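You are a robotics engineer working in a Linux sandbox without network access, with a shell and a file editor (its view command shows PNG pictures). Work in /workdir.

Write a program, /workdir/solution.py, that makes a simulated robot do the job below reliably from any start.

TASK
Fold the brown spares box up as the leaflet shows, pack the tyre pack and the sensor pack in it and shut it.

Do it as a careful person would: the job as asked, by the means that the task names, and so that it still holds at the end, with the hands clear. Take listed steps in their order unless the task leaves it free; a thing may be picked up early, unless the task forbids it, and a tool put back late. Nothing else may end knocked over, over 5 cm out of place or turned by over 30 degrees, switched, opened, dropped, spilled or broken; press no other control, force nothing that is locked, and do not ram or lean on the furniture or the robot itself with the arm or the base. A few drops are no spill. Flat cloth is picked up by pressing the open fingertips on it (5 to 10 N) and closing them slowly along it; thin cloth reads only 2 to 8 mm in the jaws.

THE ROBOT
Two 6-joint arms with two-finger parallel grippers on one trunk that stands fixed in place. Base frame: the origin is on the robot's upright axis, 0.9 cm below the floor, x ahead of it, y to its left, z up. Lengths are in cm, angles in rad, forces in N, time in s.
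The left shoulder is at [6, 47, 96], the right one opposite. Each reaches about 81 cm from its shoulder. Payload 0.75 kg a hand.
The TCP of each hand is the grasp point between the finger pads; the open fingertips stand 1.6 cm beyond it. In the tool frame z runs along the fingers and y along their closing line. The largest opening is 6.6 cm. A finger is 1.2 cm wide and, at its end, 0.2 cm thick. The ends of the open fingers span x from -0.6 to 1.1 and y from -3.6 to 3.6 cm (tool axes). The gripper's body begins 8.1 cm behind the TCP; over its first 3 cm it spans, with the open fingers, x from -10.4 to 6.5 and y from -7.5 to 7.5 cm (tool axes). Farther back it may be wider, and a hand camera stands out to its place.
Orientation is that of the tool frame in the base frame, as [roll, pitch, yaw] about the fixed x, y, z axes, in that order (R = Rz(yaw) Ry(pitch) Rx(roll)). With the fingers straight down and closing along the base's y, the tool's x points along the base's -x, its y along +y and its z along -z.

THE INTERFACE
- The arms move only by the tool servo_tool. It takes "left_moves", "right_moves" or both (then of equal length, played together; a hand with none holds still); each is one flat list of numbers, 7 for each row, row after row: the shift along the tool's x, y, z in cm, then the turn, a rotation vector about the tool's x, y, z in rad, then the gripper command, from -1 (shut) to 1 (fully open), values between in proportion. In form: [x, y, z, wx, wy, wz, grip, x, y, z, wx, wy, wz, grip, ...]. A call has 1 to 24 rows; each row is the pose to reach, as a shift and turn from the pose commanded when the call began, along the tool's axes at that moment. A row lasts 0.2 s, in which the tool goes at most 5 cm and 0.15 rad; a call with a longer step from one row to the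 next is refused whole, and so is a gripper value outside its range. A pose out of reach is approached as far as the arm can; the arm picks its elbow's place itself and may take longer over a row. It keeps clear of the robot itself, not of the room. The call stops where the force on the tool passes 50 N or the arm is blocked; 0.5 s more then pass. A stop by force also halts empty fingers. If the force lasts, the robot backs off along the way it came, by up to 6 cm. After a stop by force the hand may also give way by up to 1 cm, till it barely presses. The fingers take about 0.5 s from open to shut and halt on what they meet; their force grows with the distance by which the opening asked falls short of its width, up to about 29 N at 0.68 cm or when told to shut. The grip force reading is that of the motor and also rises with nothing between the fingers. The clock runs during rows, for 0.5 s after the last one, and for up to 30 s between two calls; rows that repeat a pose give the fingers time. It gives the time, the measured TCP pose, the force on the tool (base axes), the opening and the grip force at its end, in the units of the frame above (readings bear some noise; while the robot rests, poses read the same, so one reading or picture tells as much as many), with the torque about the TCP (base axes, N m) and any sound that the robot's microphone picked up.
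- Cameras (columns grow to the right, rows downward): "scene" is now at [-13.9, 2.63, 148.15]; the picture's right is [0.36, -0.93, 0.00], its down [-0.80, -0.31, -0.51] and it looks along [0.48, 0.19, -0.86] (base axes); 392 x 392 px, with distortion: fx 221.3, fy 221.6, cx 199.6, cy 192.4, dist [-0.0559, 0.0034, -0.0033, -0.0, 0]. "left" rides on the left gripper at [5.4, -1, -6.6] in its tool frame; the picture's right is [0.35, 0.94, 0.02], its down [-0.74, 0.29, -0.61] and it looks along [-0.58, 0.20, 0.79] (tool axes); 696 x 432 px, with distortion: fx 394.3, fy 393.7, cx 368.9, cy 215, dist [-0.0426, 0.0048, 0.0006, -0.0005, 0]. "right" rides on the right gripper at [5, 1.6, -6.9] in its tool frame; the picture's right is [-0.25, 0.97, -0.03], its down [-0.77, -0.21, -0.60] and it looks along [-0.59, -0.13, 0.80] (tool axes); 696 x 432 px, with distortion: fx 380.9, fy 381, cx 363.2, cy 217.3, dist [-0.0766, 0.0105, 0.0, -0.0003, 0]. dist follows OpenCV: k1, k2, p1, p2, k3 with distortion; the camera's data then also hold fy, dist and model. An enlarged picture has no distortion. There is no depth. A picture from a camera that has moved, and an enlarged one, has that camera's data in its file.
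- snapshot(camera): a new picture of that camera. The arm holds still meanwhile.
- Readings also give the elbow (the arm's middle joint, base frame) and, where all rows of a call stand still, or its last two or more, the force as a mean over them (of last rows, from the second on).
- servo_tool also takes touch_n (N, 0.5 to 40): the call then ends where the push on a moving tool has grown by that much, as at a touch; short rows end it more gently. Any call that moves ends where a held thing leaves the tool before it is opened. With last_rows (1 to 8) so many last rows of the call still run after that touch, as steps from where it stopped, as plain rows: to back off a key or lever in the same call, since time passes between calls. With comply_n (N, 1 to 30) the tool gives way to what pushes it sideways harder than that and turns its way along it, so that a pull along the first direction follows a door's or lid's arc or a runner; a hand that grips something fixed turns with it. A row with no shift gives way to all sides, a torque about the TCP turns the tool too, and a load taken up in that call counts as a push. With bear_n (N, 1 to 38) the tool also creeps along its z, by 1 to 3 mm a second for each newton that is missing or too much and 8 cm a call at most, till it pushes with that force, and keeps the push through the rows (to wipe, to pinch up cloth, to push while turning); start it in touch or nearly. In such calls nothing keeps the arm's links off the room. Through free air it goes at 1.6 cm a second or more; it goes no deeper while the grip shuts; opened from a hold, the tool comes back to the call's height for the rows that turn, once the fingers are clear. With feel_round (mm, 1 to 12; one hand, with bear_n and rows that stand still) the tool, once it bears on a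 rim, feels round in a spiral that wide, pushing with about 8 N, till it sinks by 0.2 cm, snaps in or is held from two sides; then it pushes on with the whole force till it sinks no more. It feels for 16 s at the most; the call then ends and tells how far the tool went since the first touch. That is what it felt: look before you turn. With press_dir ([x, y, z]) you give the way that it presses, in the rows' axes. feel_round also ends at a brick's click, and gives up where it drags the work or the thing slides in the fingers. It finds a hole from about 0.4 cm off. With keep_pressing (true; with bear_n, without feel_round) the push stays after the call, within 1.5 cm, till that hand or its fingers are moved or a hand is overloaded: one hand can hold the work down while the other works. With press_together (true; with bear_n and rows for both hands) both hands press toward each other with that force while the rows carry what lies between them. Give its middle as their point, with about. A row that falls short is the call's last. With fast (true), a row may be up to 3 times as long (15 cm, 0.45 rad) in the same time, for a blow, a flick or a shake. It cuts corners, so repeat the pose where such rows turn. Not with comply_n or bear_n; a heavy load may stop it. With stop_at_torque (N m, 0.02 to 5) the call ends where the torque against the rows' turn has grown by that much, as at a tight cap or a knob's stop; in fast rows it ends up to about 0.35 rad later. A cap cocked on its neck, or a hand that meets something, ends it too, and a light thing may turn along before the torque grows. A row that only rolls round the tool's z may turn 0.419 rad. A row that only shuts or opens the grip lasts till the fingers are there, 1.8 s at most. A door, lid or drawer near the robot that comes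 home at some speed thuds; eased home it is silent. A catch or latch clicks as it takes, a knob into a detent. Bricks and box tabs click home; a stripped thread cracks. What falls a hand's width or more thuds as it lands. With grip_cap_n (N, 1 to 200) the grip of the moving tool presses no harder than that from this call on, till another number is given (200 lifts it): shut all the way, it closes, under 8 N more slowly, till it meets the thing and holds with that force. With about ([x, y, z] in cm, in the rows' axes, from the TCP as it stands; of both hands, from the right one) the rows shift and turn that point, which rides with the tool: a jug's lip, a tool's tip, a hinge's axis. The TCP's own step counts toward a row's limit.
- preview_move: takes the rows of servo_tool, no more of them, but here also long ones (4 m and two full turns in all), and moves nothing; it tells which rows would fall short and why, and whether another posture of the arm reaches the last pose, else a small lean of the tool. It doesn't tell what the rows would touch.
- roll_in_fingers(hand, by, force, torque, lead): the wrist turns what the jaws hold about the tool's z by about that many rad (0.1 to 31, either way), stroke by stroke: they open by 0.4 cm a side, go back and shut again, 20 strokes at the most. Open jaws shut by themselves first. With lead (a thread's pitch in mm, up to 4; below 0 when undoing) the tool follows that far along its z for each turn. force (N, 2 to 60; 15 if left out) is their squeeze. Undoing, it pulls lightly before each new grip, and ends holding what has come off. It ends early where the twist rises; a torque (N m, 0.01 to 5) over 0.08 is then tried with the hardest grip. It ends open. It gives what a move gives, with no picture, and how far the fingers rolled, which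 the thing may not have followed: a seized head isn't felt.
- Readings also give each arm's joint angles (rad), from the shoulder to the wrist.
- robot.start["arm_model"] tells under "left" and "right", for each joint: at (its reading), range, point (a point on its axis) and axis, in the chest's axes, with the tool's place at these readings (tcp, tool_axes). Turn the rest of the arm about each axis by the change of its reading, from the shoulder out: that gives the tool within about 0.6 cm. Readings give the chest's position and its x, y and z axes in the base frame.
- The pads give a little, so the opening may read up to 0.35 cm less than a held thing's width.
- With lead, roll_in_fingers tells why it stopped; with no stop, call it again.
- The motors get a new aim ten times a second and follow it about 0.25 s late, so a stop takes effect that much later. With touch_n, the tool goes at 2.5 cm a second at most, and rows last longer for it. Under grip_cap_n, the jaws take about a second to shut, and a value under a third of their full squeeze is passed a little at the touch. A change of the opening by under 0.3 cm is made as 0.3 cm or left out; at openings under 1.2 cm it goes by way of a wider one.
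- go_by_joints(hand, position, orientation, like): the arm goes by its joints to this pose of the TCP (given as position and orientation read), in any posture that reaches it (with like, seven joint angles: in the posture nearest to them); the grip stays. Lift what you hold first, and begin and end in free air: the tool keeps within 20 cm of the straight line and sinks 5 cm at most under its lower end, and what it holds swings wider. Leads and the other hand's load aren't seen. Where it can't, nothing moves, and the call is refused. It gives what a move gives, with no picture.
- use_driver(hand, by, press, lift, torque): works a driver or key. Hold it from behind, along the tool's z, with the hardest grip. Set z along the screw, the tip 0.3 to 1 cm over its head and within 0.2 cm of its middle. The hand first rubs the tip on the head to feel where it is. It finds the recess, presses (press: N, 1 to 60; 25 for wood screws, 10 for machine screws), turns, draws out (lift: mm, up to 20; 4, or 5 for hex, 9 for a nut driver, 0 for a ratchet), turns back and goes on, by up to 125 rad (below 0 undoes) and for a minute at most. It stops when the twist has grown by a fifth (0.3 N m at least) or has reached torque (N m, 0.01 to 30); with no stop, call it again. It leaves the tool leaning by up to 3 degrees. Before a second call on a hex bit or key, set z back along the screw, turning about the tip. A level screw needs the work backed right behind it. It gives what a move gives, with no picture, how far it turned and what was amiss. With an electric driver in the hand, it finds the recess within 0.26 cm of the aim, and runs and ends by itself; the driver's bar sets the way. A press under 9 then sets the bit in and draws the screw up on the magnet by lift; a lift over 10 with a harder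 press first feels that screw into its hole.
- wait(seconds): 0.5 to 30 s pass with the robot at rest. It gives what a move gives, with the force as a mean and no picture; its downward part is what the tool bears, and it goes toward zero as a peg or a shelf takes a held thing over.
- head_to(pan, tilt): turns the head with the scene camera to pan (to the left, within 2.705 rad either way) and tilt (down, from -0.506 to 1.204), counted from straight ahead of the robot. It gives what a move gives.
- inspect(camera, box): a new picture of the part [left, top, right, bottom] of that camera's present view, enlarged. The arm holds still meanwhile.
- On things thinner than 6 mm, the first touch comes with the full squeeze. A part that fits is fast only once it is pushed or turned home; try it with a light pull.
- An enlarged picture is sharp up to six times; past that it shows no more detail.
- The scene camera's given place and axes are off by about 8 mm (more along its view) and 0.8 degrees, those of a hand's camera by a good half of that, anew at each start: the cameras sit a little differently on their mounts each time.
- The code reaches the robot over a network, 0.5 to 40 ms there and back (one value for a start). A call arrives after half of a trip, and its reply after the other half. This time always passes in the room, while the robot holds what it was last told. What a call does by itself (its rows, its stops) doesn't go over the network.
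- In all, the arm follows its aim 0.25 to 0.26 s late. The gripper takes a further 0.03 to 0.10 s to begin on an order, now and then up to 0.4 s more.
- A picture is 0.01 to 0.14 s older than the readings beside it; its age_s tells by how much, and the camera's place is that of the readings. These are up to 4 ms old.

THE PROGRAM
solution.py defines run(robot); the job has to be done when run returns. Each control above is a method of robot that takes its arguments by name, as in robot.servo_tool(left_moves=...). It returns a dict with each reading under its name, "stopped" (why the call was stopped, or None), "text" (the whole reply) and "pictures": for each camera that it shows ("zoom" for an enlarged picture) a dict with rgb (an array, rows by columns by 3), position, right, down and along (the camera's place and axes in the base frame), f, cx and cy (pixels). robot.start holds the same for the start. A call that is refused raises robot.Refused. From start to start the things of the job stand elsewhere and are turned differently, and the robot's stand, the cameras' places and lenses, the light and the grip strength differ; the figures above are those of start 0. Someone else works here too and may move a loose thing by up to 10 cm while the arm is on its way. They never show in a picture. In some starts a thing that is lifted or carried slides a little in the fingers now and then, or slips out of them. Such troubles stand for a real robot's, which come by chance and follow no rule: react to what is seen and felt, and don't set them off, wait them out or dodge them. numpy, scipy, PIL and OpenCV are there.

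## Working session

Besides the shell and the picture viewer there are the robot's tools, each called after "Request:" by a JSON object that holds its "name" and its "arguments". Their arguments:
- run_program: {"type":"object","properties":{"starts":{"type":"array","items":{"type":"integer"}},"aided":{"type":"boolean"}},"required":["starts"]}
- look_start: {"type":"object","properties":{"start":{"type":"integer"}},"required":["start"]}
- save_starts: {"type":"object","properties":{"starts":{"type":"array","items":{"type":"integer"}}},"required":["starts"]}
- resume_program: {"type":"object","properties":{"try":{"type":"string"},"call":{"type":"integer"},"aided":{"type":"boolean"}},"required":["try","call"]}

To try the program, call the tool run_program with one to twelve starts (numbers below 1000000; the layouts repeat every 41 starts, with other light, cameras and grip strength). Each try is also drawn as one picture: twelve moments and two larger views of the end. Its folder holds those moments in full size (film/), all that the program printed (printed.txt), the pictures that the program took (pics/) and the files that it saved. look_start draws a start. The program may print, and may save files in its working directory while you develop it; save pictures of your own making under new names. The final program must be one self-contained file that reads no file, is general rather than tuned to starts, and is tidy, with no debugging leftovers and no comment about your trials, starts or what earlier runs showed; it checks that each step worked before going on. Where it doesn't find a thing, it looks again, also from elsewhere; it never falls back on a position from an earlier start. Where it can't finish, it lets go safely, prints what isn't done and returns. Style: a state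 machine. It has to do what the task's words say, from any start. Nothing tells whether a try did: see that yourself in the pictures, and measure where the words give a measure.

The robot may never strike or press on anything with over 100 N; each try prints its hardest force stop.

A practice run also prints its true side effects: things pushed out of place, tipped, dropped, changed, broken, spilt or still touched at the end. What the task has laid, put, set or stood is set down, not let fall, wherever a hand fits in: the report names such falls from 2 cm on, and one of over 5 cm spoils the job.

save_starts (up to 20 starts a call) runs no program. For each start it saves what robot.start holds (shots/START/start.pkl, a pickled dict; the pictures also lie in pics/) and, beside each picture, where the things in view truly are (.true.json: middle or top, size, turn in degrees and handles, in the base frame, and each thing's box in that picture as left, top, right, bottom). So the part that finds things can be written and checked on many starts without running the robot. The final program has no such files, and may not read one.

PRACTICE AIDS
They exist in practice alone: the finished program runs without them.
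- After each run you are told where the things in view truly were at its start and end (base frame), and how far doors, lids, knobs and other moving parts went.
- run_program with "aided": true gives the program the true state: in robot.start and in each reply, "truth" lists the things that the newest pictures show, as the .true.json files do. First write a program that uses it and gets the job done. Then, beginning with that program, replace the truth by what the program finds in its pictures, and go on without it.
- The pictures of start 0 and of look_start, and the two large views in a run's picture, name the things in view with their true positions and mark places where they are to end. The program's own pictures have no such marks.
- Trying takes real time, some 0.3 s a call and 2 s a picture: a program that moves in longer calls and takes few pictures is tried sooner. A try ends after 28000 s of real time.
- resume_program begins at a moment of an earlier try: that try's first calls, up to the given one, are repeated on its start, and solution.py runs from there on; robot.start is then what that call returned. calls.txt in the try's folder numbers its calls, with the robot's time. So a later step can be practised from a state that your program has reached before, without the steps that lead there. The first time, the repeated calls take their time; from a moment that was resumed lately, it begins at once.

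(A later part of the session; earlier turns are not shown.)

View /tmp/a.png

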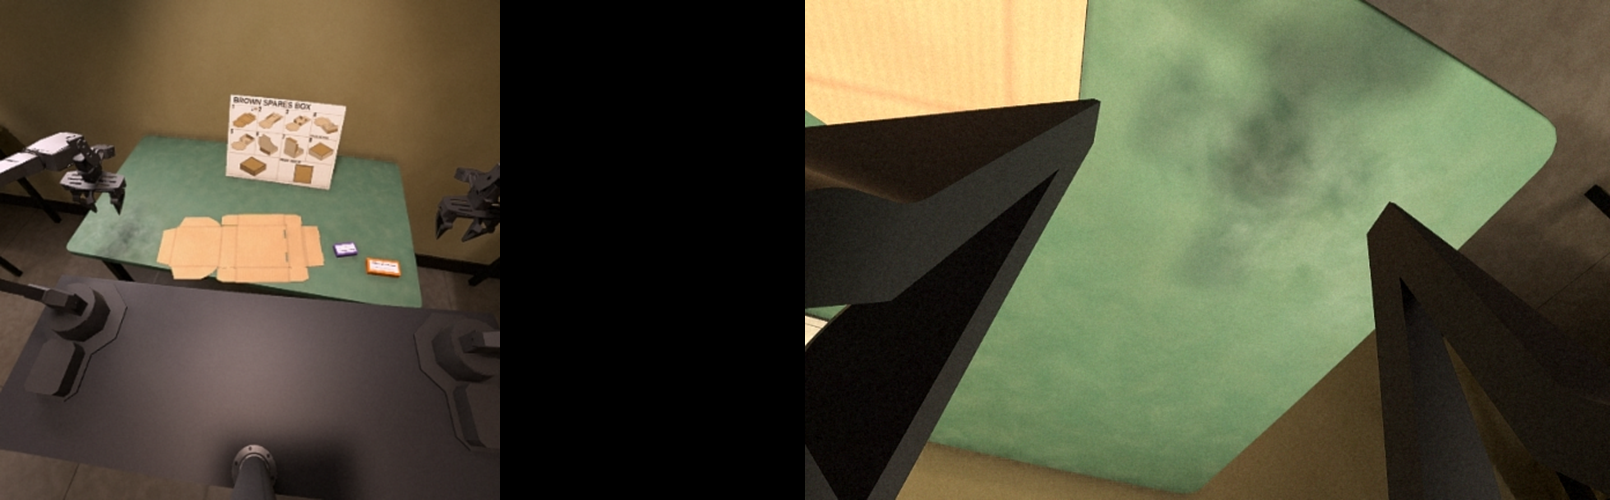

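```bash
cd /workdir/dev; ls -la; wc -l *.py; cat mk o o2; cat lib0.py lib2.py
```

```text
total 124
drwxr-xr-x 2 agent agent 4096 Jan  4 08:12 .
drwxr-xr-x 7 agent agent 4096 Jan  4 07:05 ..
-rw-r--r-- 1 agent agent  872 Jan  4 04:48 e1.py
-rw-r--r-- 1 agent agent 1151 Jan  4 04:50 e2.py
-rw-r--r-- 1 agent agent 1864 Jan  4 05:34 e3.py
-rw-r--r-- 1 agent agent 4187 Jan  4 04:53 fit0.py
-rw-r--r-- 1 agent agent 4960 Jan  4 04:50 lib0.py
-rw-r--r-- 1 agent agent 6935 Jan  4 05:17 lib1.py
-rw-r--r-- 1 agent agent 7478 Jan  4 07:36 lib2.py
-rwxr-xr-x 1 agent agent   71 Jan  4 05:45 mk
-rwxr-xr-x 1 agent agent   59 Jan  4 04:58 o
-rwxr-xr-x 1 agent agent   98 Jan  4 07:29 o2
-rw-r--r-- 1 agent agent 1321 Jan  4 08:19 r.py
-rw-r--r-- 1 agent agent  577 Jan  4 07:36 r_full.py
-rw-r--r-- 1 agent agent 1039 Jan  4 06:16 s1.py
-rw-r--r-- 1 agent agent  810 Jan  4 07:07 s2.py
-rw-r--r-- 1 agent agent 2757 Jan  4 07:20 s3.py
-rw-r--r-- 1 agent agent 2588 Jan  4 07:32 s4.py
-rw-r--r-- 1 agent agent 2730 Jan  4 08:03 s5.py
-rw-r--r-- 1 agent agent 2759 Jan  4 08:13 s6.py
-rw-r--r-- 1 agent agent 1065 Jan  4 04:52 t1.py
-rw-r--r-- 1 agent agent 1272 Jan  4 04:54 t2.py
-rw-r--r-- 1 agent agent  809 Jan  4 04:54 t3.py
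-rw-r--r-- 1 agent agent  974 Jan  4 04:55 t4.py
-rw-r--r-- 1 agent agent  704 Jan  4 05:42 t5.py
-rw-r--r-- 1 agent agent 1418 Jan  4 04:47 u.py
-rwxr-xr-x 1 agent agent  804 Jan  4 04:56 v.py
   22 e1.py
   24 e2.py
   30 e3.py
   62 fit0.py
   88 lib0.py
  103 lib1.py
  121 lib2.py
   19 r.py
   15 r_full.py
   15 s1.py
   12 s2.py
   39 s3.py
   36 s4.py
   42 s5.py
   35 s6.py
   19 t1.py
   22 t2.py
   16 t3.py
   18 t4.py
   15 t5.py
   26 u.py
   14 v.py
  793 total
#!/bin/bash
cd /workdir/dev; cat lib0.py lib2.py "$@" > ../solution.py
#!/bin/bash
cat $(ls -d /workdir/runs/* | tail -1)/out.txt
#!/bin/bash
/workdir/dev/o | sed -E 's/(RS|LS|RFE|LFE|FW|WT|IW|RBE|LBE)=[0-9]* //g' | cut -c1-220
import numpy as np, cv2, pickle, time
from scipy.spatial.transform import Rotation as Rot
np.set_printoptions(precision=2,suppress=True,linewidth=160)
def unit(v):
    v=np.asarray(v,float); return v/np.linalg.norm(v)
def rv(v): return Rot.from_rotvec(v).as_matrix()
def vr(R): return Rot.from_matrix(R).as_rotvec()
def frame(z,y):
    z=unit(z); y=np.asarray(y,float); y=unit(y-z*(y@z)); return np.stack([np.cross(y,z),y,z],1)
LOG=[]
class Bot:
    def __init__(s,robot):
        s.robot=robot; s.r=robot.start; s.cmd={}; s.grip={}
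        for h in ('left','right'):
            s.cmd[h]=s.pose(h); s.grip[h]=float(np.clip(s.r[h+'_width']/3.3-1,-1,1))
    def pose(s,h): return np.array(s.r[h+'_position']),Rot.from_euler('xyz',s.r[h+'_orientation']).as_matrix()
    def keep(s,r,tag=''):
        if 'left_position' in r: s.r=r
        LOG.append((tag,{k:v for k,v in r.items()},{h:s.cmd[h] for h in s.cmd})); return r
    def jump(s,h,p,R,**k):
        r=s.robot.go_by_joints(hand=h,position=[float(x) for x in p],orientation=[float(x) for x in Rot.from_matrix(R).as_euler('xyz')],**k)
        s.cmd[h]=(np.array(p,float),R); return s.keep(r,'jump')
    def go(s,left=None,right=None,step=3.,turn=.13,hold=1,**k):
        W={h:w for h,w in (('left',left),('right',right)) if w is not None}
        for h in W:
            if isinstance(W[h],tuple): W[h]=[W[h]]
        n=max(len(w) for w in W.values()); cur={h:(*s.cmd[h],s.grip[h]) for h in W}; rows={h:[] for h in W}
        for i in range(n):
            nx={}
            for h,w in W.items():
                t=w[min(i,len(w)-1)]; t=tuple(t)+(None,)*(3-len(t))
                nx[h]=tuple(cur[h][j] if t[j] is None else t[j] for j in range(3))
            m=max(1,*[int(np.ceil(max(np.linalg.norm(nx[h][0]-cur[h][0])/step,np.linalg.norm(vr(cur[h][1].T@nx[h][1]))/turn)-1e-6)) for h in W])
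            for h in W:
                d=vr(cur[h][1].T@nx[h][1])
                for j in range(1,m+1):
                    a=j/m; rows[h].append((cur[h][0]*(1-a)+np.asarray(nx[h][0])*a,cur[h][1]@rv(d*a),cur[h][2]*(1-a)+nx[h][2]*a))
                cur[h]=(np.asarray(nx[h][0],float),nx[h][1],nx[h][2])
        for h in W: rows[h]+=[rows[h][-1]]*hold
        N=len(rows[h])
        for i in range(0,N,24):
            a={}
            for h in W:
                p0,R0=s.cmd[h]; f=[]
                for p,R,g in rows[h][i:i+24]: f+=[*(R0.T@(p-p0)),*vr(R0.T@R),float(np.clip(g,-1,1))]
                a[h+'_moves']=[float(x) for x in f]
                p,R,g=rows[h][i:i+24][-1]; s.cmd[h]=(p,R); s.grip[h]=g
            r=s.keep(s.robot.servo_tool(**a,**k),'go')
            if r['stopped']:
                print('STOPPED',r['stopped'])
                for h in W: s.cmd[h]=s.pose(h)
                break
        return r
    def show(s,h,tag=''):
        p,R=s.pose(h); pc,Rc=s.cmd[h]
        print(tag,h[0],'t',s.r['t'],'p',p,'d',p-pc,'dR',np.degrees(vr(R@Rc.T)),'F',s.r[h+'_force'],'w',s.r[h+'_width'])
    def zoom(s,P,size,cam='scene'):
        c=s.scene; d=np.asarray(P)-c['position']; z=d@c['along']; x=d@c['right']/z; y=d@c['down']/z; k=1+c['dist'][0]*(x*x+y*y)
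        u=c['f']*x*k+c['cx']; v=c['f']*y*k+c['cy']; h=size/2*c['f']/z
        return s.keep(s.robot.inspect(camera='scene',box=[int(max(0,u-h)),int(max(0,v-h)),int(min(392,u+h)),int(min(392,v+h))]),'zoom')
    def snap(s,cam):
        r=s.keep(s.robot.snapshot(camera=cam),'snap')
        if cam=='scene': s.scene=r['pictures']['scene']
        return r
def dump(): pickle.dump(LOG,open('log.pkl','wb'))
SIDE={'left':1,'right':-1}
def Rz(a): return rv([0,0,a])
def Ry(a): return rv([0,a,0])
LIM=np.array([[-3.054,3.054],[-1.815,1.221],[.035,3.106],[-3.054,3.054],[-1.832,2.199],[-3.054,3.054]])
def fk(h,q,full=False):
    m=-SIDE[h]; S=np.array([6,47*SIDE[h],96.])
    R1=Rz(m*q[0]); R2=R1@Ry(q[1]); E=S+R2@[6,0,30]; R3=R2@Ry(q[2]); W=E+R3@[0,0,30]
    R4=R3@Rz(m*q[3]); R5=R4@Ry(q[4]); R=R5@Rz(m*q[5]); p=W+R@[0,0,20]
    if full: return p,R,[S,S,E,W,W,W],[m*R1[:,2],R1[:,1],R1[:,1],m*R3[:,2],R4[:,1],m*R5[:,2]]
    return p,R
def ik(h,p,R,flip=False):
    m=-SIDE[h]; d=np.asarray(p)-R[:,2]*20-[6,47*SIDE[h],96.]; az=np.arctan2(d[1],d[0]); r=np.hypot(d[0],d[1]); D=np.linalg.norm(d); L=np.hypot(6,30)
    c=(D*D-L*L-900)/(60*L)
    if abs(c)>1: return None
    e=np.arccos(c); q2=np.arctan2(r,d[2])-np.arctan2(30*np.sin(e),L+30*c)-np.arctan2(6,30); q3=e+np.arctan2(6,30)
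    M=(Rz(az)@Ry(q2+q3)).T@R; s=-1 if flip else 1
    return np.array([m*az,q2,q3,m*np.arctan2(s*M[1,2],s*M[0,2]),s*np.arccos(np.clip(M[2,2],-1,1)),m*np.arctan2(s*M[2,1],-s*M[2,0])])
def q6(r,h): return np.delete(np.array(r[h+'_joint angles']),2)
def q7(q): return [float(x) for x in np.insert(q,2,0)]
def okq(q,m=.05): return q is not None and (q>LIM[:,0]+m).all() and (q<LIM[:,1]-m).all()
def aim(az,tilt,roll=0):
    "fingers tilted from straight down toward azimuth az; degrees"
    az,tilt,roll=np.radians([az,tilt,roll]); return Rz(az)@Ry(np.pi-tilt)@Rz(roll)
import builtins
OUT=open('out.txt','w')
def print(*a,**k): builtins.print(*a,**k,file=OUT,flush=True)
def grav(h,q):
    p,R,pt,ax=fk(h,q,True); S,E,W=pt[0],pt[2],pt[3]
    ms=[(1,(S+E)/2,.8),(2,E+(W-E)*.35,.35),(3,E+(W-E)*.8,.45),(4,W+R[:,2]*4,.2),(5,W+R@[-1.5,0,9],.6)]
    return np.array([sum(ax[j]@np.cross(c-pt[j],[0,0,-m*9.81])/100 for k,c,m in ms if k>=j) for j in range(6)])
SAG=np.radians([0,.172,.11,1.5,.85,0]); DEAD=np.radians([.29,.62,.45,.1,.1,.33]); SOFT=np.radians([.85,.25,.27,1.5,.85,2.5])
CAL={18:{'left':np.radians([1.09,.41,-.47,-3.42,.47,2.06]),'right':np.radians([-.68,.26,-.57,.98,1.3,-.28])}}
TIP=np.array([.15,0,1.6])
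NAMES={'right side':'RS','left side':'LS','right front ear':'RFE','left front ear':'LFE','right back ear':'RBE','left back ear':'LBE','front wall':'FW','wall top':'WT','inner wall':'IW','back wall':'BW','lid':'LID','right lid wing':'RW','left lid wing':'LW','lid flap':'FL'}
rad=np.radians
def cosd(a): return np.cos(rad(a))
def sind(a): return np.sin(rad(a))
def hand(az,tilt,bank=0,flip=False):
    "tip leads toward az by tilt (about the closing line), then toward the left of az by bank"
    R=Rz(rad(az))@rv([rad(bank),0,0])@Ry(np.pi-rad(tilt)); return R@Rz(np.pi) if flip else R
def low(R): return .45*abs(R[2,0])+.2*abs(R[2,1])
class K:
    "key pose: point p of finger `side` (0 = between the tips), orientation, opening, force"
    def __init__(s,p,R,w=0,F=(0,0,0),side=0):
        s.R=R; s.w=w; s.F=np.array(F,float); s.p=np.array(p,float)-R[:,1]*side*w/2
class Rig:
    def __init__(s,robot,start=18,z0=74.58):
        s.robot=robot; s.r=robot.start; s.off=CAL[start]; s.T={}; s.z0=z0; s.n=0
        s.cmd={}; s.key={}; s.qd={}; s.sg={h:np.zeros(6) for h in SIDE}; s.keep(robot.start); s.n=0
        s.scene=s.keep(robot.snapshot(camera='scene'))['pictures']['scene']; s.rebox()
    def keep(s,r):
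        s.n+=1
        for t in r.get('truth',[]): s.T[t['name']]=t
        s.last=[t['name'] for t in r.get('truth',[])]
        if 'left_position' in r: s.r=r
        x=[l for l in r['text'].split('\n') if l and not l.startswith(('t:','left_','right_','chest','head','truth','left joints','right joints'))]
        if x and not r['pictures'] and s.n>1: print('  MSG',x)
        return r
    def rebox(s):
        t=s.T['brown spares box']; old=(s.B,s.Y) if hasattr(s,'B') else None
        s.B=np.array([*t['centre'][:2],s.z0]); s.Y=Rz(rad(t['yaw']))
        if old:
            for k in s.key.values(): k.p=s.Y.T@(old[1]@k.p+old[0]-s.B); k.R=s.Y.T@old[1]@k.R; k.F=s.Y.T@old[1]@k.F
    def ang(s,n):
        return s.T['brown spares box '+{v:k for k,v in NAMES.items()}[n]]['now']
    def state(s):
        t=s.T['brown spares box']
        return ' '.join('%s=%.0f'%(v,s.T['brown spares box '+k]['now']) for k,v in NAMES.items() if 'brown spares box '+k in s.last and abs(s.T['brown spares box '+k]['now'])>.4)+' |box %s %d %d'%((s.Y.T@(t['centre']-s.B)).round(1),round(t['yaw']-np.degrees(vr(s.Y)[2])),t['tilt'])
    def true(s,h):
        p,R=fk(h,q6(s.r,h)+s.off[h]); return s.Y.T@(p+R@TIP-s.B),s.Y.T@R
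    def show(s,tag='',*hs):
        o=''
        for h in hs:
            p,R=s.true(h); w=s.r[h+'_width']; o+=' %s p%s%s e%s w%.2f'%(h[0],(p-R[:,1]*w/2).round(1),(p+R[:,1]*w/2).round(1) if w>.3 else '',(p-s.key[h].p).round(1),w)
        print('#%d t%.0f'%(s.n,s.r['t']),tag,o,s.state())
    def want(s,h,p,R):
        lo=min((p+R@c)[2] for c in ([6.5,0,-8.3],[-10.4,2,-9.7],[-10.4,-2,-9.7],[1.5,7.5,-9.7],[1.5,-7.5,-9.7],[-1.5,7.5,-9.7],[-1.5,-7.5,-9.7]))
        if lo<.8: raise Exception(f'body too low {h} {p} {lo}')
        R=s.Y@R; q=ik(h,s.Y@p+s.B-R@TIP,R)
        if q is None: raise Exception(f'unreachable {h} {p}')
        q=q-s.off[h]
        if not okq(q,0): raise Exception(f'limit {h} {p} {q}')
        return q
    def command(s,h,p,R,F,dF=None):
        q=s.want(h,p,R); p,R,pt,ax=fk(h,q,True); J=np.array([np.cross(ax[j],p+R@TIP-pt[j])/100 for j in range(6)])
        d=(q-s.qd[h])/rad(.08)
        if dF is not None: d=d+J@(s.Y@dF)/[.15,.5,.35,.05,.05,.05]
        s.sg[h]=np.clip(s.sg[h]+d,-1,1); s.qd[h]=q
        return fk(h,q-SAG*grav(h,q)+DEAD*s.sg[h]+SOFT*(J@(s.Y@F)))
    def fly(s,h,k):
        q=s.want(h,k.p,k.R); s.qd[h]=q6(s.r,h); p,R=s.command(h,k.p,k.R,k.F)
        s.keep(s.robot.go_by_joints(hand=h,position=p.tolist(),orientation=Rot.from_matrix(R).as_euler('xyz').tolist(),like=q7(q)))
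        if s.r['stopped']: raise Exception(s.r['stopped'])
        s.cmd[h]=(p,R); s.key[h]=K(k.p,k.R,s.key[h].w if h in s.key else s.r[h+'_width'])
    def mv(s,left=None,right=None,step=1.5,turn=.09,hold=1,**kw):
        W={h:([w] if isinstance(w,K) else w) for h,w in (('left',left),('right',right)) if w is not None}; rows={h:[] for h in W}
        for i in range(max(map(len,W.values()))):
            nx={h:w[min(i,len(w)-1)] for h,w in W.items()}; cur=s.key
            m=max(1,*[int(np.ceil(max(np.linalg.norm(nx[h].p-cur[h].p)/step,np.linalg.norm(vr(cur[h].R.T@nx[h].R))/turn,np.linalg.norm(nx[h].F-cur[h].F)/6)-1e-6)) for h in W])
            for h in W:
                a,b=cur[h],nx[h]; d=vr(a.R.T@b.R); still=np.linalg.norm(a.p-b.p)<.01
                for t in np.arange(1,m+1)/m:
                    rows[h].append((*s.command(h,a.p+(b.p-a.p)*t,a.R@rv(d*t),a.F+(b.F-a.F)*t,(b.F-a.F)/m if still else None),a.w+(b.w-a.w)*t))
                s.key[h]=K(b.p,b.R,b.w,b.F)
        for h in W: rows[h]+=[rows[h][-1]]*hold
        i=0
        while i<len(rows[h]):
            a={}
            for h in W:
                p0,R0=s.cmd[h]; part=rows[h][i:i+24]; s.cmd[h]=part[-1][:2]
                a[h+'_moves']=[float(x) for p,R,w in part for x in (*(R0.T@(p-p0)),*vr(R0.T@R),np.clip(w/3.3-1,-1,1))]
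            r=s.keep(s.robot.servo_tool(**a,**kw))
            if r['stopped']:
                for h in W: s.cmd[h]=(np.array(r[h+'_position']),Rot.from_euler('xyz',r[h+'_orientation']).as_matrix())
                if 'held thing' not in r['stopped']: raise Exception(r['stopped'])
                n=int(r['stopped'].split('row ')[1].split()[0].strip(':'))
                for h in W:
                    rest=rows[h][i+n-1:]; p0,R0=s.cmd[h]; p,R,w=rest[0]
                    rows[h]=[((p+p0)/2,R0@rv(vr(R0.T@R)/2),w)]+rest
                i=0
            else: i+=24
        return r
    def do(s,h,k,tag=None,**kw):
        r=s.mv(**{h:k},**kw)
        if tag is not None: s.show(tag,h)
        return r
    def wait(s,t):
        while t>0: s.keep(s.robot.wait(seconds=min(t,30))); t-=30
    def z(s,p=(0,0,2),size=36):
        c=s.scene; d=s.Y@np.asarray(p,float)+s.B-c['position']; z=d@c['along']; x=d@c['right']/z; y=d@c['down']/z; k=1+c['dist'][0]*(x*x+y*y)
        u=c['f']*x*k+c['cx']; v=c['f']*y*k+c['cy']; h=size/2*c['f']/z
        return s.keep(s.robot.inspect(camera='scene',box=[int(max(0,u-h)),int(max(0,v-h)),int(min(392,u+h)),int(min(392,v+h))]))
    def snap(s,h): return s.keep(s.robot.snapshot(camera=h))
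    def up(s,h,z=10,**kw):
        k=s.key[h]; s.do(h,[K(k.p,k.R,k.w),K([*k.p[:2],z],k.R,k.w)],step=2,**kw)
    def hold(s,h,u,v,N=20,tilt=35,az=None,w=0,Fh=(0,0)):
        R=hand(az if az is not None else -80*SIDE[h],tilt)
        s.fly(h,K([u,v,9],R)); s.do(h,K([u,v,1.8],R,w),hold=0); s.do(h,[K([u,v,.3+low(R)],R,w),K([u,v,.3+low(R)],R,w,[*Fh,-N])],step=.6)
    def press(s,h,F):
        k=s.key[h]; s.do(h,K(k.p,k.R,k.w,F))
def run(robot):
    import traceback
    try: main(robot)
    except Exception as e: print(traceback.format_exc(limit=3)[-700:])
```

```bash
cd /workdir/dev; cat s1.py s2.py s3.py r_full.py
```

```text
def side(b,s,hold=30,top=128,lift=True):
    "s=-1 near, +1 far"
    R=hand(90,33 if s<0 else 40,5*s); V=-4.5; fs=-s*np.sign(R[0,1])*-1
    def k(r,z,F=(0,0,0)): return K([s*r,V,z+low(R)],R,6.6,[-s*F[0],0,F[2]],fs)
    def edge(a,N): return k(8.65+5.27*cosd(a),.12+5.27*sind(a),[N*cosd(a),0,2.5-.6*N*sind(a)])
    def face(a,T=5,r=3.8): return k(8.65+r*cosd(a)+.15*sind(a),.25+r*sind(a)-.15*cosd(a),[T*sind(a),0,T*cosd(a)])
    b.press('left',[2*s,0,-23])
    b.fly('right',k(14.4,9)); b.do('right',k(14.4,1),hold=0); b.do('right',[k(14.3,.2),k(13.95,.12)],'edge',step=.3)
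    b.do('right',[k(13.95,.12,F) for F in ([2,0,0],[4,0,-6],[8,0,-6],[12,0,-3],[12,0,-3])],'push')
    b.do('right',[edge(a,12) for a in range(5,51,5)],'arc')
    b.do('right',[k(14,5),k(15,4),k(14.6,.5),k(13.8,.5)],'under',step=1)
    b.press('left',[1*s,0,-18])
    b.do('right',[face(a,3.5+3*(a>130)) for a in np.linspace(15,top,20)],'fold')
    b.wait(hold); b.show('held')
    b.do('right',[face(a,3) for a in np.linspace(top,95,5)]+[k(11,5.5),k(12,9)],'free')
def ear(b,s,e,top=148,al=87,hold=3,ht=1.2,nudge=False):
    h='left' if e>0 else 'right'; R=hand(-90*e,35)
    n=np.array([-s*sind(al),0,cosd(al)]); H=np.array([s*(8.65+ht*cosd(al)),8.3*e,.15+ht*sind(al)]); E=np.array([0,e,0.])
    def at(a,gap=.45,T=0,r=4.7):
        m=sind(a)*E-cosd(a)*n
        return K(H+r*(cosd(a)*E+sind(a)*n)+gap*m,R,0,-m*T)
    k=at(-18,1.2); b.fly(h,K([*k.p[:2],9],k.R)); b.do(h,k,hold=0)
    b.do(h,[at(a,.45,1.5) for a in np.arange(-10,91,10)]+[at(a,.4,1.5) for a in np.linspace(100,top,5)],'top'); b.wait(hold)
    b.do(h,[at(a,.8) for a in np.linspace(top-10,60,6)]+[K([*at(60,1).p[:2],9],k.R)],'free')
    if nudge:
        b.do(h,[K([s*12,e*5,8],R),K([s*12,e*5,4],R),K([s*9.2,e*5,4],R,0,[-2*s,0,0])],'nudge',hold=3)
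        b.do(h,[K([s*12,e*5,4],R),K([s*12,e*5,9],R)],'free')
def dd(a): return np.array([0,-cosd(a),sind(a)])
FH=np.array([0,-8.65,.15])
def flap_point(a,t,rho,gap,t2=None):
    t2=t if t2 is None else t2
    return FH+5.32*dd(a)+.68*dd(a+t)+rho*dd(a+t+t2)+gap*dd(a+t+t2-90)
def kv(p,lean,w=0,F=(0,0,0),f=1):
    R=hand(0,0,lean); return K(p,R,w,F,f*np.sign(R[1,1]))
def front1(b,top=125):
    h='right'
    def tr(p,lean,F=(0,0,0),w=6.6): return kv(p,lean,w,F,-1)
    L=8
    b.fly(h,tr([0,-20.3,9],L)); b.do(h,tr([0,-20.3,1.2],L),hold=0); b.do(h,[tr([0,-20.2,.1],L),tr([0,-20.2,.1],L,[0,0,-4])],step=.3)
    b.do(h,[tr([0,-19.7,.1],L,F) for F in ([0,3,-4],[0,6,-4],[0,9,-3],[0,9,-2])])
    b.do(h,[tr(flap_point(2,.4*t,5.02,0,.6*t),L,9*-dd(.8*t)+[0,0,2]) for t in np.arange(4,71,6)],'arc')
    b.do(h,[tr([0,-17.5,5.5],L),tr([0,-20.3,4],L),tr([0,-20.3,1],L),tr([0,-19,1],L)])
    b.do(h,[tr(flap_point(3,t,3.2,.2,0),L,3*dd(t+90)) for t in np.linspace(25,top,12)],'crease'); b.wait(3)
    b.do(h,[tr([0,-13,4.2],L),tr([0,-16.5,3.5],L),tr([0,-17,1],L),tr([0,-14.8,.8],L)],'off')
    b.do(h,[tr([0,-14.6,.1],L),tr([0,-14.6,.1],L,[0,0,-4])],'table',step=.3)
    b.do(h,[tr([0,-14.1,.1],L,F) for F in ([0,3,-4],[0,6,-4],[0,9,-3],[0,9,-2])],'push')
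    b.do(h,[tr(FH+5.45*dd(t),L,9*-dd(.8*t)+[0,0,2.5]) for t in np.arange(5,51,5)],'arc')
    b.do(h,[tr([0,-14,4.5],L),tr([0,-15.5,4.5],L),tr([0,-15.5,10],L),kv([0,-19,8],42),kv([0,-17,2],42)],'off')
def front2(b):
    h='right'
    b.do(h,[kv([0,-16,.9],42),kv([0,-13.8,.8],42,0,[0,1,1])],'under')
    b.do(h,[kv(FH+r*dd(a),l,0,3*dd(a+90)) for a,r,l in ((16,4.6,43),(26,4.2,45),(36,3.9,48),(46,3.6,50),(56,3.3,52),(66,3.1,54))],'66')
    def fw(a,lean,w,r=3,N=4): return kv(FH+r*dd(a)+.25*dd(a-90),lean,w,N*dd(a+90),-1)
    b.do(h,[fw(66,54,w) for w in (1,2,3,4,5)],'open')
    b.do(h,[fw(76,54,5,2.8),fw(85,52,5,2.6)],'85')
    def roll(t,T,F,a=87,rho=2.8):
        Q=flap_point(a,min(t*.9,88),rho,.2,t-min(t*.9,88)); T=np.array([0,*T]); d=Q-T
        return kv(T,np.degrees(np.arctan2(d[2],d[1])),np.linalg.norm(d),[0,*F],-1)
    def two(T,Q,F):
        T=np.array([0,*T]); d=np.array([0,*Q])-T
        return kv(T,np.degrees(np.arctan2(d[2],d[1])),np.linalg.norm(d),[0,*F],-1)
    ks=[roll(75,(-9.1,2.7),(3,-.5)),roll(103,(-9.1,2.7),(2,-2)),roll(50,(-9.05,2.7),(4,0)),roll(75,(-9.1,2.7),(3,-.5)),roll(90,(-9.1,2.7),(3,-1.5)),roll(105,(-9.1,2.7),(2,-2),rho=3),roll(120,(-9.2,2.7),(1.5,-2.5),rho=3.2),
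        two((-9.2,2.5),(-5.2,2.7),(1,-3)),two((-9.3,1.6),(-5.9,1.3),(1,-4)),two((-9.2,1.4),(-6.8,1.2),(0,-2)),two((-9.1,1.3),(-7.6,1.2),(0,0)),kv([0,-8.3,1.2],-3,0)]
    for k in ks: b.do(h,k,'k'); print('      F',b.r['right_force'],b.r['right_grasp_force'])
    R=hand(0,0,-3)
    b.do(h,[K([0,-8.3,1.2],R,w) for w in (.7,1,1.3,1.6,2,4,4)]+[K([0,-8.3,9],R,4)],'free')
def main(robot):
    b=Rig(robot)
    b.hold('left',0,3,20,32)
    side(b,-1,12,152); side(b,1,12,155)
    b.up('left'); b.show('sides')
    b.fly('left',K([0,14,12],hand(-90,35)))
    b.hold('right',0,-3,15,30)
    ear(b,-1,1,140); ear(b,1,1,140)
    b.up('right'); b.fly('right',K([0,-14,12],hand(90,35)))
    b.hold('left',0,2.3,15,38)
    ear(b,-1,-1,135,nudge=True); ear(b,1,-1,135,nudge=True)
    b.up('left'); b.z(); b.show('ears')
    b.fly('right',K([0,-20,11],hand(0,0,25))); b.hold('left',0,2.3,22,40)
    front1(b); front2(b)
    b.up('left'); b.z(); b.show('end')
```

```bash
cd /workdir/dev; cat s4.py | head -60; cat s5.py s6.py
```

```text
def db(a): return np.array([0,cosd(a),sind(a)])
BH=np.array([0,8.65,.15]); LH=np.array([0,30.2,.15])
def tl(p,lean,F=(0,0,0),w=6.6): return kv(p,-lean,w,F,1)
def grab(b,N=15):
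    h='right'; R=hand(0,0,0)
    b.fly(h,K([0,-8.3,10],R)); b.do(h,[K([0,-8.3,8],R,3.5),K([0,-8.3,2],R,3.5)],hold=0)
    b.do(h,K([0,-8.3,2],R,0),hold=3,grip_cap_n=200); b.press(h,[0,3,-N])
def back(b):
    h='left'; L=8
    b.fly(h,tl([0,35.1,9],L)); b.do(h,tl([0,35.1,1.2],L),hold=0); b.do(h,[tl([0,35,.1],L),tl([0,35,.1],L,[0,0,-4])],step=.3)
    b.do(h,[tl([0,34.5,.1],L,F) for F in ([0,-3,-4],[0,-7,-3],[0,-7,-1])],'push')
    b.do(h,[tl(BH+r*db(a),L,-f*db(a)+[0,0,1]) for a,r,f in ((2,25.8,7),(5,25.6,6),(10,25.3,5),(16,25.1,4),(22,25,3))],'22')
    b.do(h,[tl(BH+25*db(a),L,-3*db(a)) for a in range(28,47,6)],'46',step=2)
    b.do(h,[tl(BH+25*db(a),L,-3*db(a)) for a in range(52,71,6)],'70',step=2); b.z((0,16,6),44)
    R=hand(-90,55)
    b.do(h,[tl(BH+25.5*db(55),L),tl(BH+29*db(45),L),K(BH+30*db(25),R),K(BH+28*db(8),R),K(BH+22.5*db(8),R)],'under',step=3,turn=.14); b.z((0,16,6),44)
    assert b.ang('BW')+b.ang('LID')>12
    b.do(h,[K(BH+22.5*db(a),R,0,db(a+90)) for a in np.arange(14,79,8)],'78',step=2.5)
    b.do(h,[K(BH+21*db(a),R,0,db(a+90)) for a in np.arange(86,113,8)],'110',step=2.5); b.wait(10); b.z((0,10,8),44)
    b.do(h,[K(BH+22.5*db(a),R) for a in np.arange(100,34,-10)]+[K(BH+29*db(36),R),K([0,30,28],R)],'off',step=2.5); b.z((0,10,8),44)
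def flap(b):
    h='left'; O,t=lidframe(b); assert t>35; a0=b.ang('BW'); l0=b.ang('LID')
    def at(a,f,w,out=0): return kv(BH+5.3*db(a)+16.25*db(a+l0)+(1.2+out)*db(a+l0+f),a+l0+f-90,w,f=0)
    b.fly(h,at(a0,0,5,7)); b.do(h,[at(a0,0,5,5),at(a0,0,5)],'in'); b.do(h,at(a0,0,0),'grip',hold=3)
    b.do(h,[at(a0+(12-a0)*x,112*x,0) for x in np.linspace(.1,1,10)],'fold',turn=.12); b.wait(5); b.z((0,16,6),44)
    b.do(h,[at(12+(a0-12)*x,112-50*x,0) for x in np.linspace(.1,1,6)]+[at(a0,62,3),at(a0,62,3),at(a0,62,3,7)],'out',turn=.12)
def lidframe(b):
    a=b.ang('BW'); t=a+b.ang('LID'); return BH+5.3*db(a),t
def twist(b,s,top=115):
    h='left'; O,t=lidframe(b); assert t>35; ax=db(t); H=O+12*ax+[8.2*s,0,0]; n=db(t+90)
    def at(a,w,back=0):
        Q=rv(-s*ax*rad(a)); R=frame(-ax,-n)
        return K(H+Q@[2.3*s,0,0]+back*ax,Q@R,w)
    b.fly(h,at(0,5,10)); b.do(h,[at(0,5,8),at(0,5)],'in'); b.do(h,at(0,0),'grip',hold=3); b.z((0,10,8),44)
    b.do(h,[at(a,0) for a in np.linspace(8,top,14)],'twist',turn=.14); b.wait(3); b.z((0,10,8),44)
    b.do(h,[at(a,0) for a in np.linspace(top,70,5)]+[at(65,2.5),at(65,2.5),at(65,2.5,10)],'out',turn=.14)
def pack(b,name,v):
    h='right'
    for i in range(2):
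        t=b.T[name]; p=b.Y.T@(np.array(t['centre'])-b.B); a=(t['yaw']-np.degrees(vr(b.Y)[2])+30)%180-30
        R=hand(a,22); b.fly(h,K([*p[:2],9],R)); b.do(h,K([*p[:2],4],R,6.6)); b.snap(h)
    b.do(h,K([*p[:2],.5],R,6.6))
    b.do(h,K([*p[:2],.5],R,0),'grip',hold=6,grip_cap_n=6)
    R2=hand(90,22); w=b.r['right_width']
    b.do(h,[K([*p[:2],8],R,0),K([v,0,8],R2,0),K([v,0,.9],R2,0)],'in',step=2.5)
    b.do(h,[K([v,0,.9],R2,w+1)]*3+[K([v,0,10],R2,w+1)],'out',grip_cap_n=200)
def drag(b,d):
    h='right'; R=hand(0,0,0)
    b.fly(h,K([0,-8.3,10],R)); b.do(h,[K([0,-8.3,8],R,3),K([0,-8.3,3],R,3)],hold=0)
    b.do(h,K([0,-8.3,3],R,0),hold=3,grip_cap_n=200)
    q=np.array([0,-8.3,3])+d; b.do(h,K(q,R,0),'drag'); b.do(h,[K(q,R,3)]*3+[K(q+[0,0,8],R,3)]); b.z(); b.rebox()
def wing(b,s,hold=8,top=160):
    h='left'; R=hand(-90,30,-5*s); V=24.5; fs=s*np.sign(R[0,1]); H=8.2; W=4.42; E=H+W
    def k(r,z,F=(0,0,0)): return K([s*r,V,z+low(R)],R,6.6,[-s*F[0],0,F[2]],fs)
    def edge(a,N): return k(H+W*cosd(a),.12+W*sind(a),[N*cosd(a),0,2.5-.6*N*sind(a)])
    def face(a,T=5,r=3.2): return k(H+r*cosd(a)+.15*sind(a),.25+r*sind(a)-.15*cosd(a),[T*sind(a),0,T*cosd(a)])
    b.press('right',[2*s,0,-23])
    b.fly(h,k(E+.5,9)); b.do(h,k(E+.5,1),hold=0); b.do(h,[k(E+.4,.2),k(E,.12)],'edge',step=.3)
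    b.do(h,[k(E,.12,F) for F in ([2,0,0],[4,0,-6],[8,0,-6],[11,0,-3],[11,0,-3])],'push')
    b.do(h,[edge(a,11) for a in range(5,56,5)],'arc')
    b.do(h,[k(E,4.5),k(E+1,4),k(E+.7,.5),k(E-.1,.5)],'under',step=1)
    b.press('right',[1*s,0,-18])
    b.do(h,[face(a,3.5+3*(a>130)) for a in np.linspace(15,top,20)],'fold')
    b.wait(hold); b.show('held')
    b.do(h,[face(a,3) for a in np.linspace(top,95,5)]+[k(11,5.5),k(12,9)],'free')
def flap(b,hold=8,top=170):
    h='left'; H=30.2; W=4.3; E=H+W; L=8
    def edge(a,N): return tl([0,H+W*cosd(a),.12+W*sind(a)],L,[0,-N*cosd(a),2.5-.6*N*sind(a)])
    def face(a,T=5,r=3.1): return tl([0,H+r*cosd(a)+.15*sind(a),.25+r*sind(a)-.15*cosd(a)],L,[0,-T*sind(a),T*cosd(a)],6.6)
    b.press('right',[0,2,-23])
    b.fly(h,tl([0,E+.5,9],L)); b.do(h,tl([0,E+.5,1.2],L),hold=0); b.do(h,[tl([0,E+.4,.1],L),tl([0,E+.4,.1],L,[0,0,-4])],step=.3)
    b.do(h,[tl([0,E,.1],L,F) for F in ([0,-3,-4],[0,-7,-5],[0,-11,-3],[0,-11,-2])],'push')
    b.do(h,[edge(a,11) for a in range(5,56,5)],'arc')
    b.do(h,[tl([0,E,4.5],L),tl([0,E+1,4],L),tl([0,E+.7,.5],L),tl([0,E-.1,.5],L)],'under',step=1)
    b.press('right',[0,1,-18])
    b.do(h,[face(a,3.5+3*(a>130)) for a in np.linspace(15,top,20)],'fold')
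    b.wait(hold); b.show('held'); b.z((0,16,6),44)
    b.do(h,[face(a,1) for a in np.linspace(top,80,4)]+[tl([0,H+3.5,3.5],8),tl([0,H+3.5,9],8)],'free')
def lp(a,L,l,d=0,u=0): return BH+5.3*db(a)+l*db(a+L)+d*db(a+L+90)+[u,0,0]
def raise_lid(b):
    h='left'
    def at(a,w,back=0,T=0):
        R=hand(-90,44-a); return K(lp(a,0,10,1.8,-8.1)-back*R[:,2],R,w,T*(db(a)+db(a+90)))
    b.fly(h,at(0,4,8)); b.do(h,[at(0,4,6),at(0,4)],'in'); b.do(h,at(0,0),'grip',hold=3)
    b.do(h,[at(a,0,0,1) for a in np.linspace(6,48,8)],'lift',step=2); b.wait(3)
    b.do(h,[at(a,0) for a in np.linspace(42,20,4)],'lower',step=2)
    b.do(h,[at(20,2.5)]*3+[at(20,2.5,5)],'free')
    b.do(h,[K([0,36,14],hand(-90,40)),K([0,33,1.2],hand(-90,46)),K([0,27,1.2],hand(-90,46))],'under',step=2.5)
    b.do(h,[K(lp(a,0,l,-.4),hand(-90,t)) for a,l,t in ((9,12,54),(16,10,64),(24,8,75),(34,7,85),(46,6,88),(56,6,88),(66,6,85),(76,6,80),(86,6,80),(96,6,80))],'up',step=2,turn=.12)
    assert b.ang('BW')>65
    b.do(h,K(lp(90,20,6,-.4),hand(-90,80)),'up'); b.wait(10); b.z((0,3,8),36)
    b.do(h,[K(lp(a,0,6,-.4),hand(-90,t)) for a,t in ((90,84),(76,84),(62,88),(48,88))],'back',step=2,turn=.12)
    k=b.key['right']; b.do('right',[K(k.p,k.R,0),K(k.p,k.R,3),K(k.p,k.R,3),K([0,-8.3,7],k.R,3),K([0,-13,7],hand(90,45),0),K([0,-11,4.3],hand(90,65),6),K([0,-9,4.3],hand(90,65),6)],'stop',turn=.13,step=2.5); b.z((0,3,8),36)
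def two(P,Q,F=(0,0,0)):
    d=np.array(Q)-P; return kv(P,np.degrees(np.arctan2(d[2],d[1])),np.linalg.norm(d),F,-1)
def shut(b):
    h='left'; l=7
    b.do(h,[K([0,22,9.5],hand(-90,85))],'turn',turn=.13)
    b.do(h,[K(lp(a,L,l,-.4),hand(-90,t)) for a,L,t in ((40,0,88),(55,5,88),(65,8,86),(75,11,84),(85,14,80))],'up',step=2,turn=.12)
    def on(L,a=90): return K(lp(a,L,l+.2+L/90,-.3),hand(-90,np.interp(L,[0,50,90],[80,70,46])))
    b.do(h,[on(L) for L in (20,30,40,50,56,62)],'62'); assert b.ang('BW')>70
    def Q(L): return lp(90,L,12.8,-.15)
    def tuck(L,f,F=(0,0,0),z=0): return two(lp(90,L,16.25)+2.7*db(90+L+f)+.15*db(L+f)+[0,0,z],Q(L)+[0,0,z],F)
    b.do('right',[K([0,-13,5],hand(90,60),5.6),K([0,-14,16],hand(60,25),5.6),tuck(60,55,z=3.5)],'above',step=2.5,turn=.13)
    b.do('right',[tuck(60,55),tuck(65,55),tuck(69,55,(0,0,-1))],'meet')
    b.do(h,[K([0,4,11],hand(-90,65),0),K([0,12,10],hand(-90,65),5),K([0,11,4.3],hand(-90,65),6),K([0,9,4.3],hand(-90,65),6)],'stop')
    b.mv(right=[tuck(69,f,(0,1,-1)) for f in (70,85)]+[tuck(69,104,(0,2.5,-1))],left=K([0,9,4.3],hand(-90,65),6,(0,-2,0))); b.show('in','left','right'); b.z((0,0,4),30)
    for L in (73,76,78.5): b.do('right',tuck(L,103,(0,2.5,-1)),str(L))
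    b.z((0,0,4),30)
    b.do('right',[two([0,-9.3,6.6],Q(79.5),(0,0,-2)),two([0,-10,6.3],Q(85),(0,0,-3)),two([0,-10.2,5.6],Q(90.5),(0,0,-4))],'down'); b.wait(5); b.z((0,0,4),30)
    b.do(h,K([0,15,8],hand(-90,65),6))
    b.up('right'); b.show('off')
    b.wait(30); b.z((0,0,4),30); b.show('end')
```

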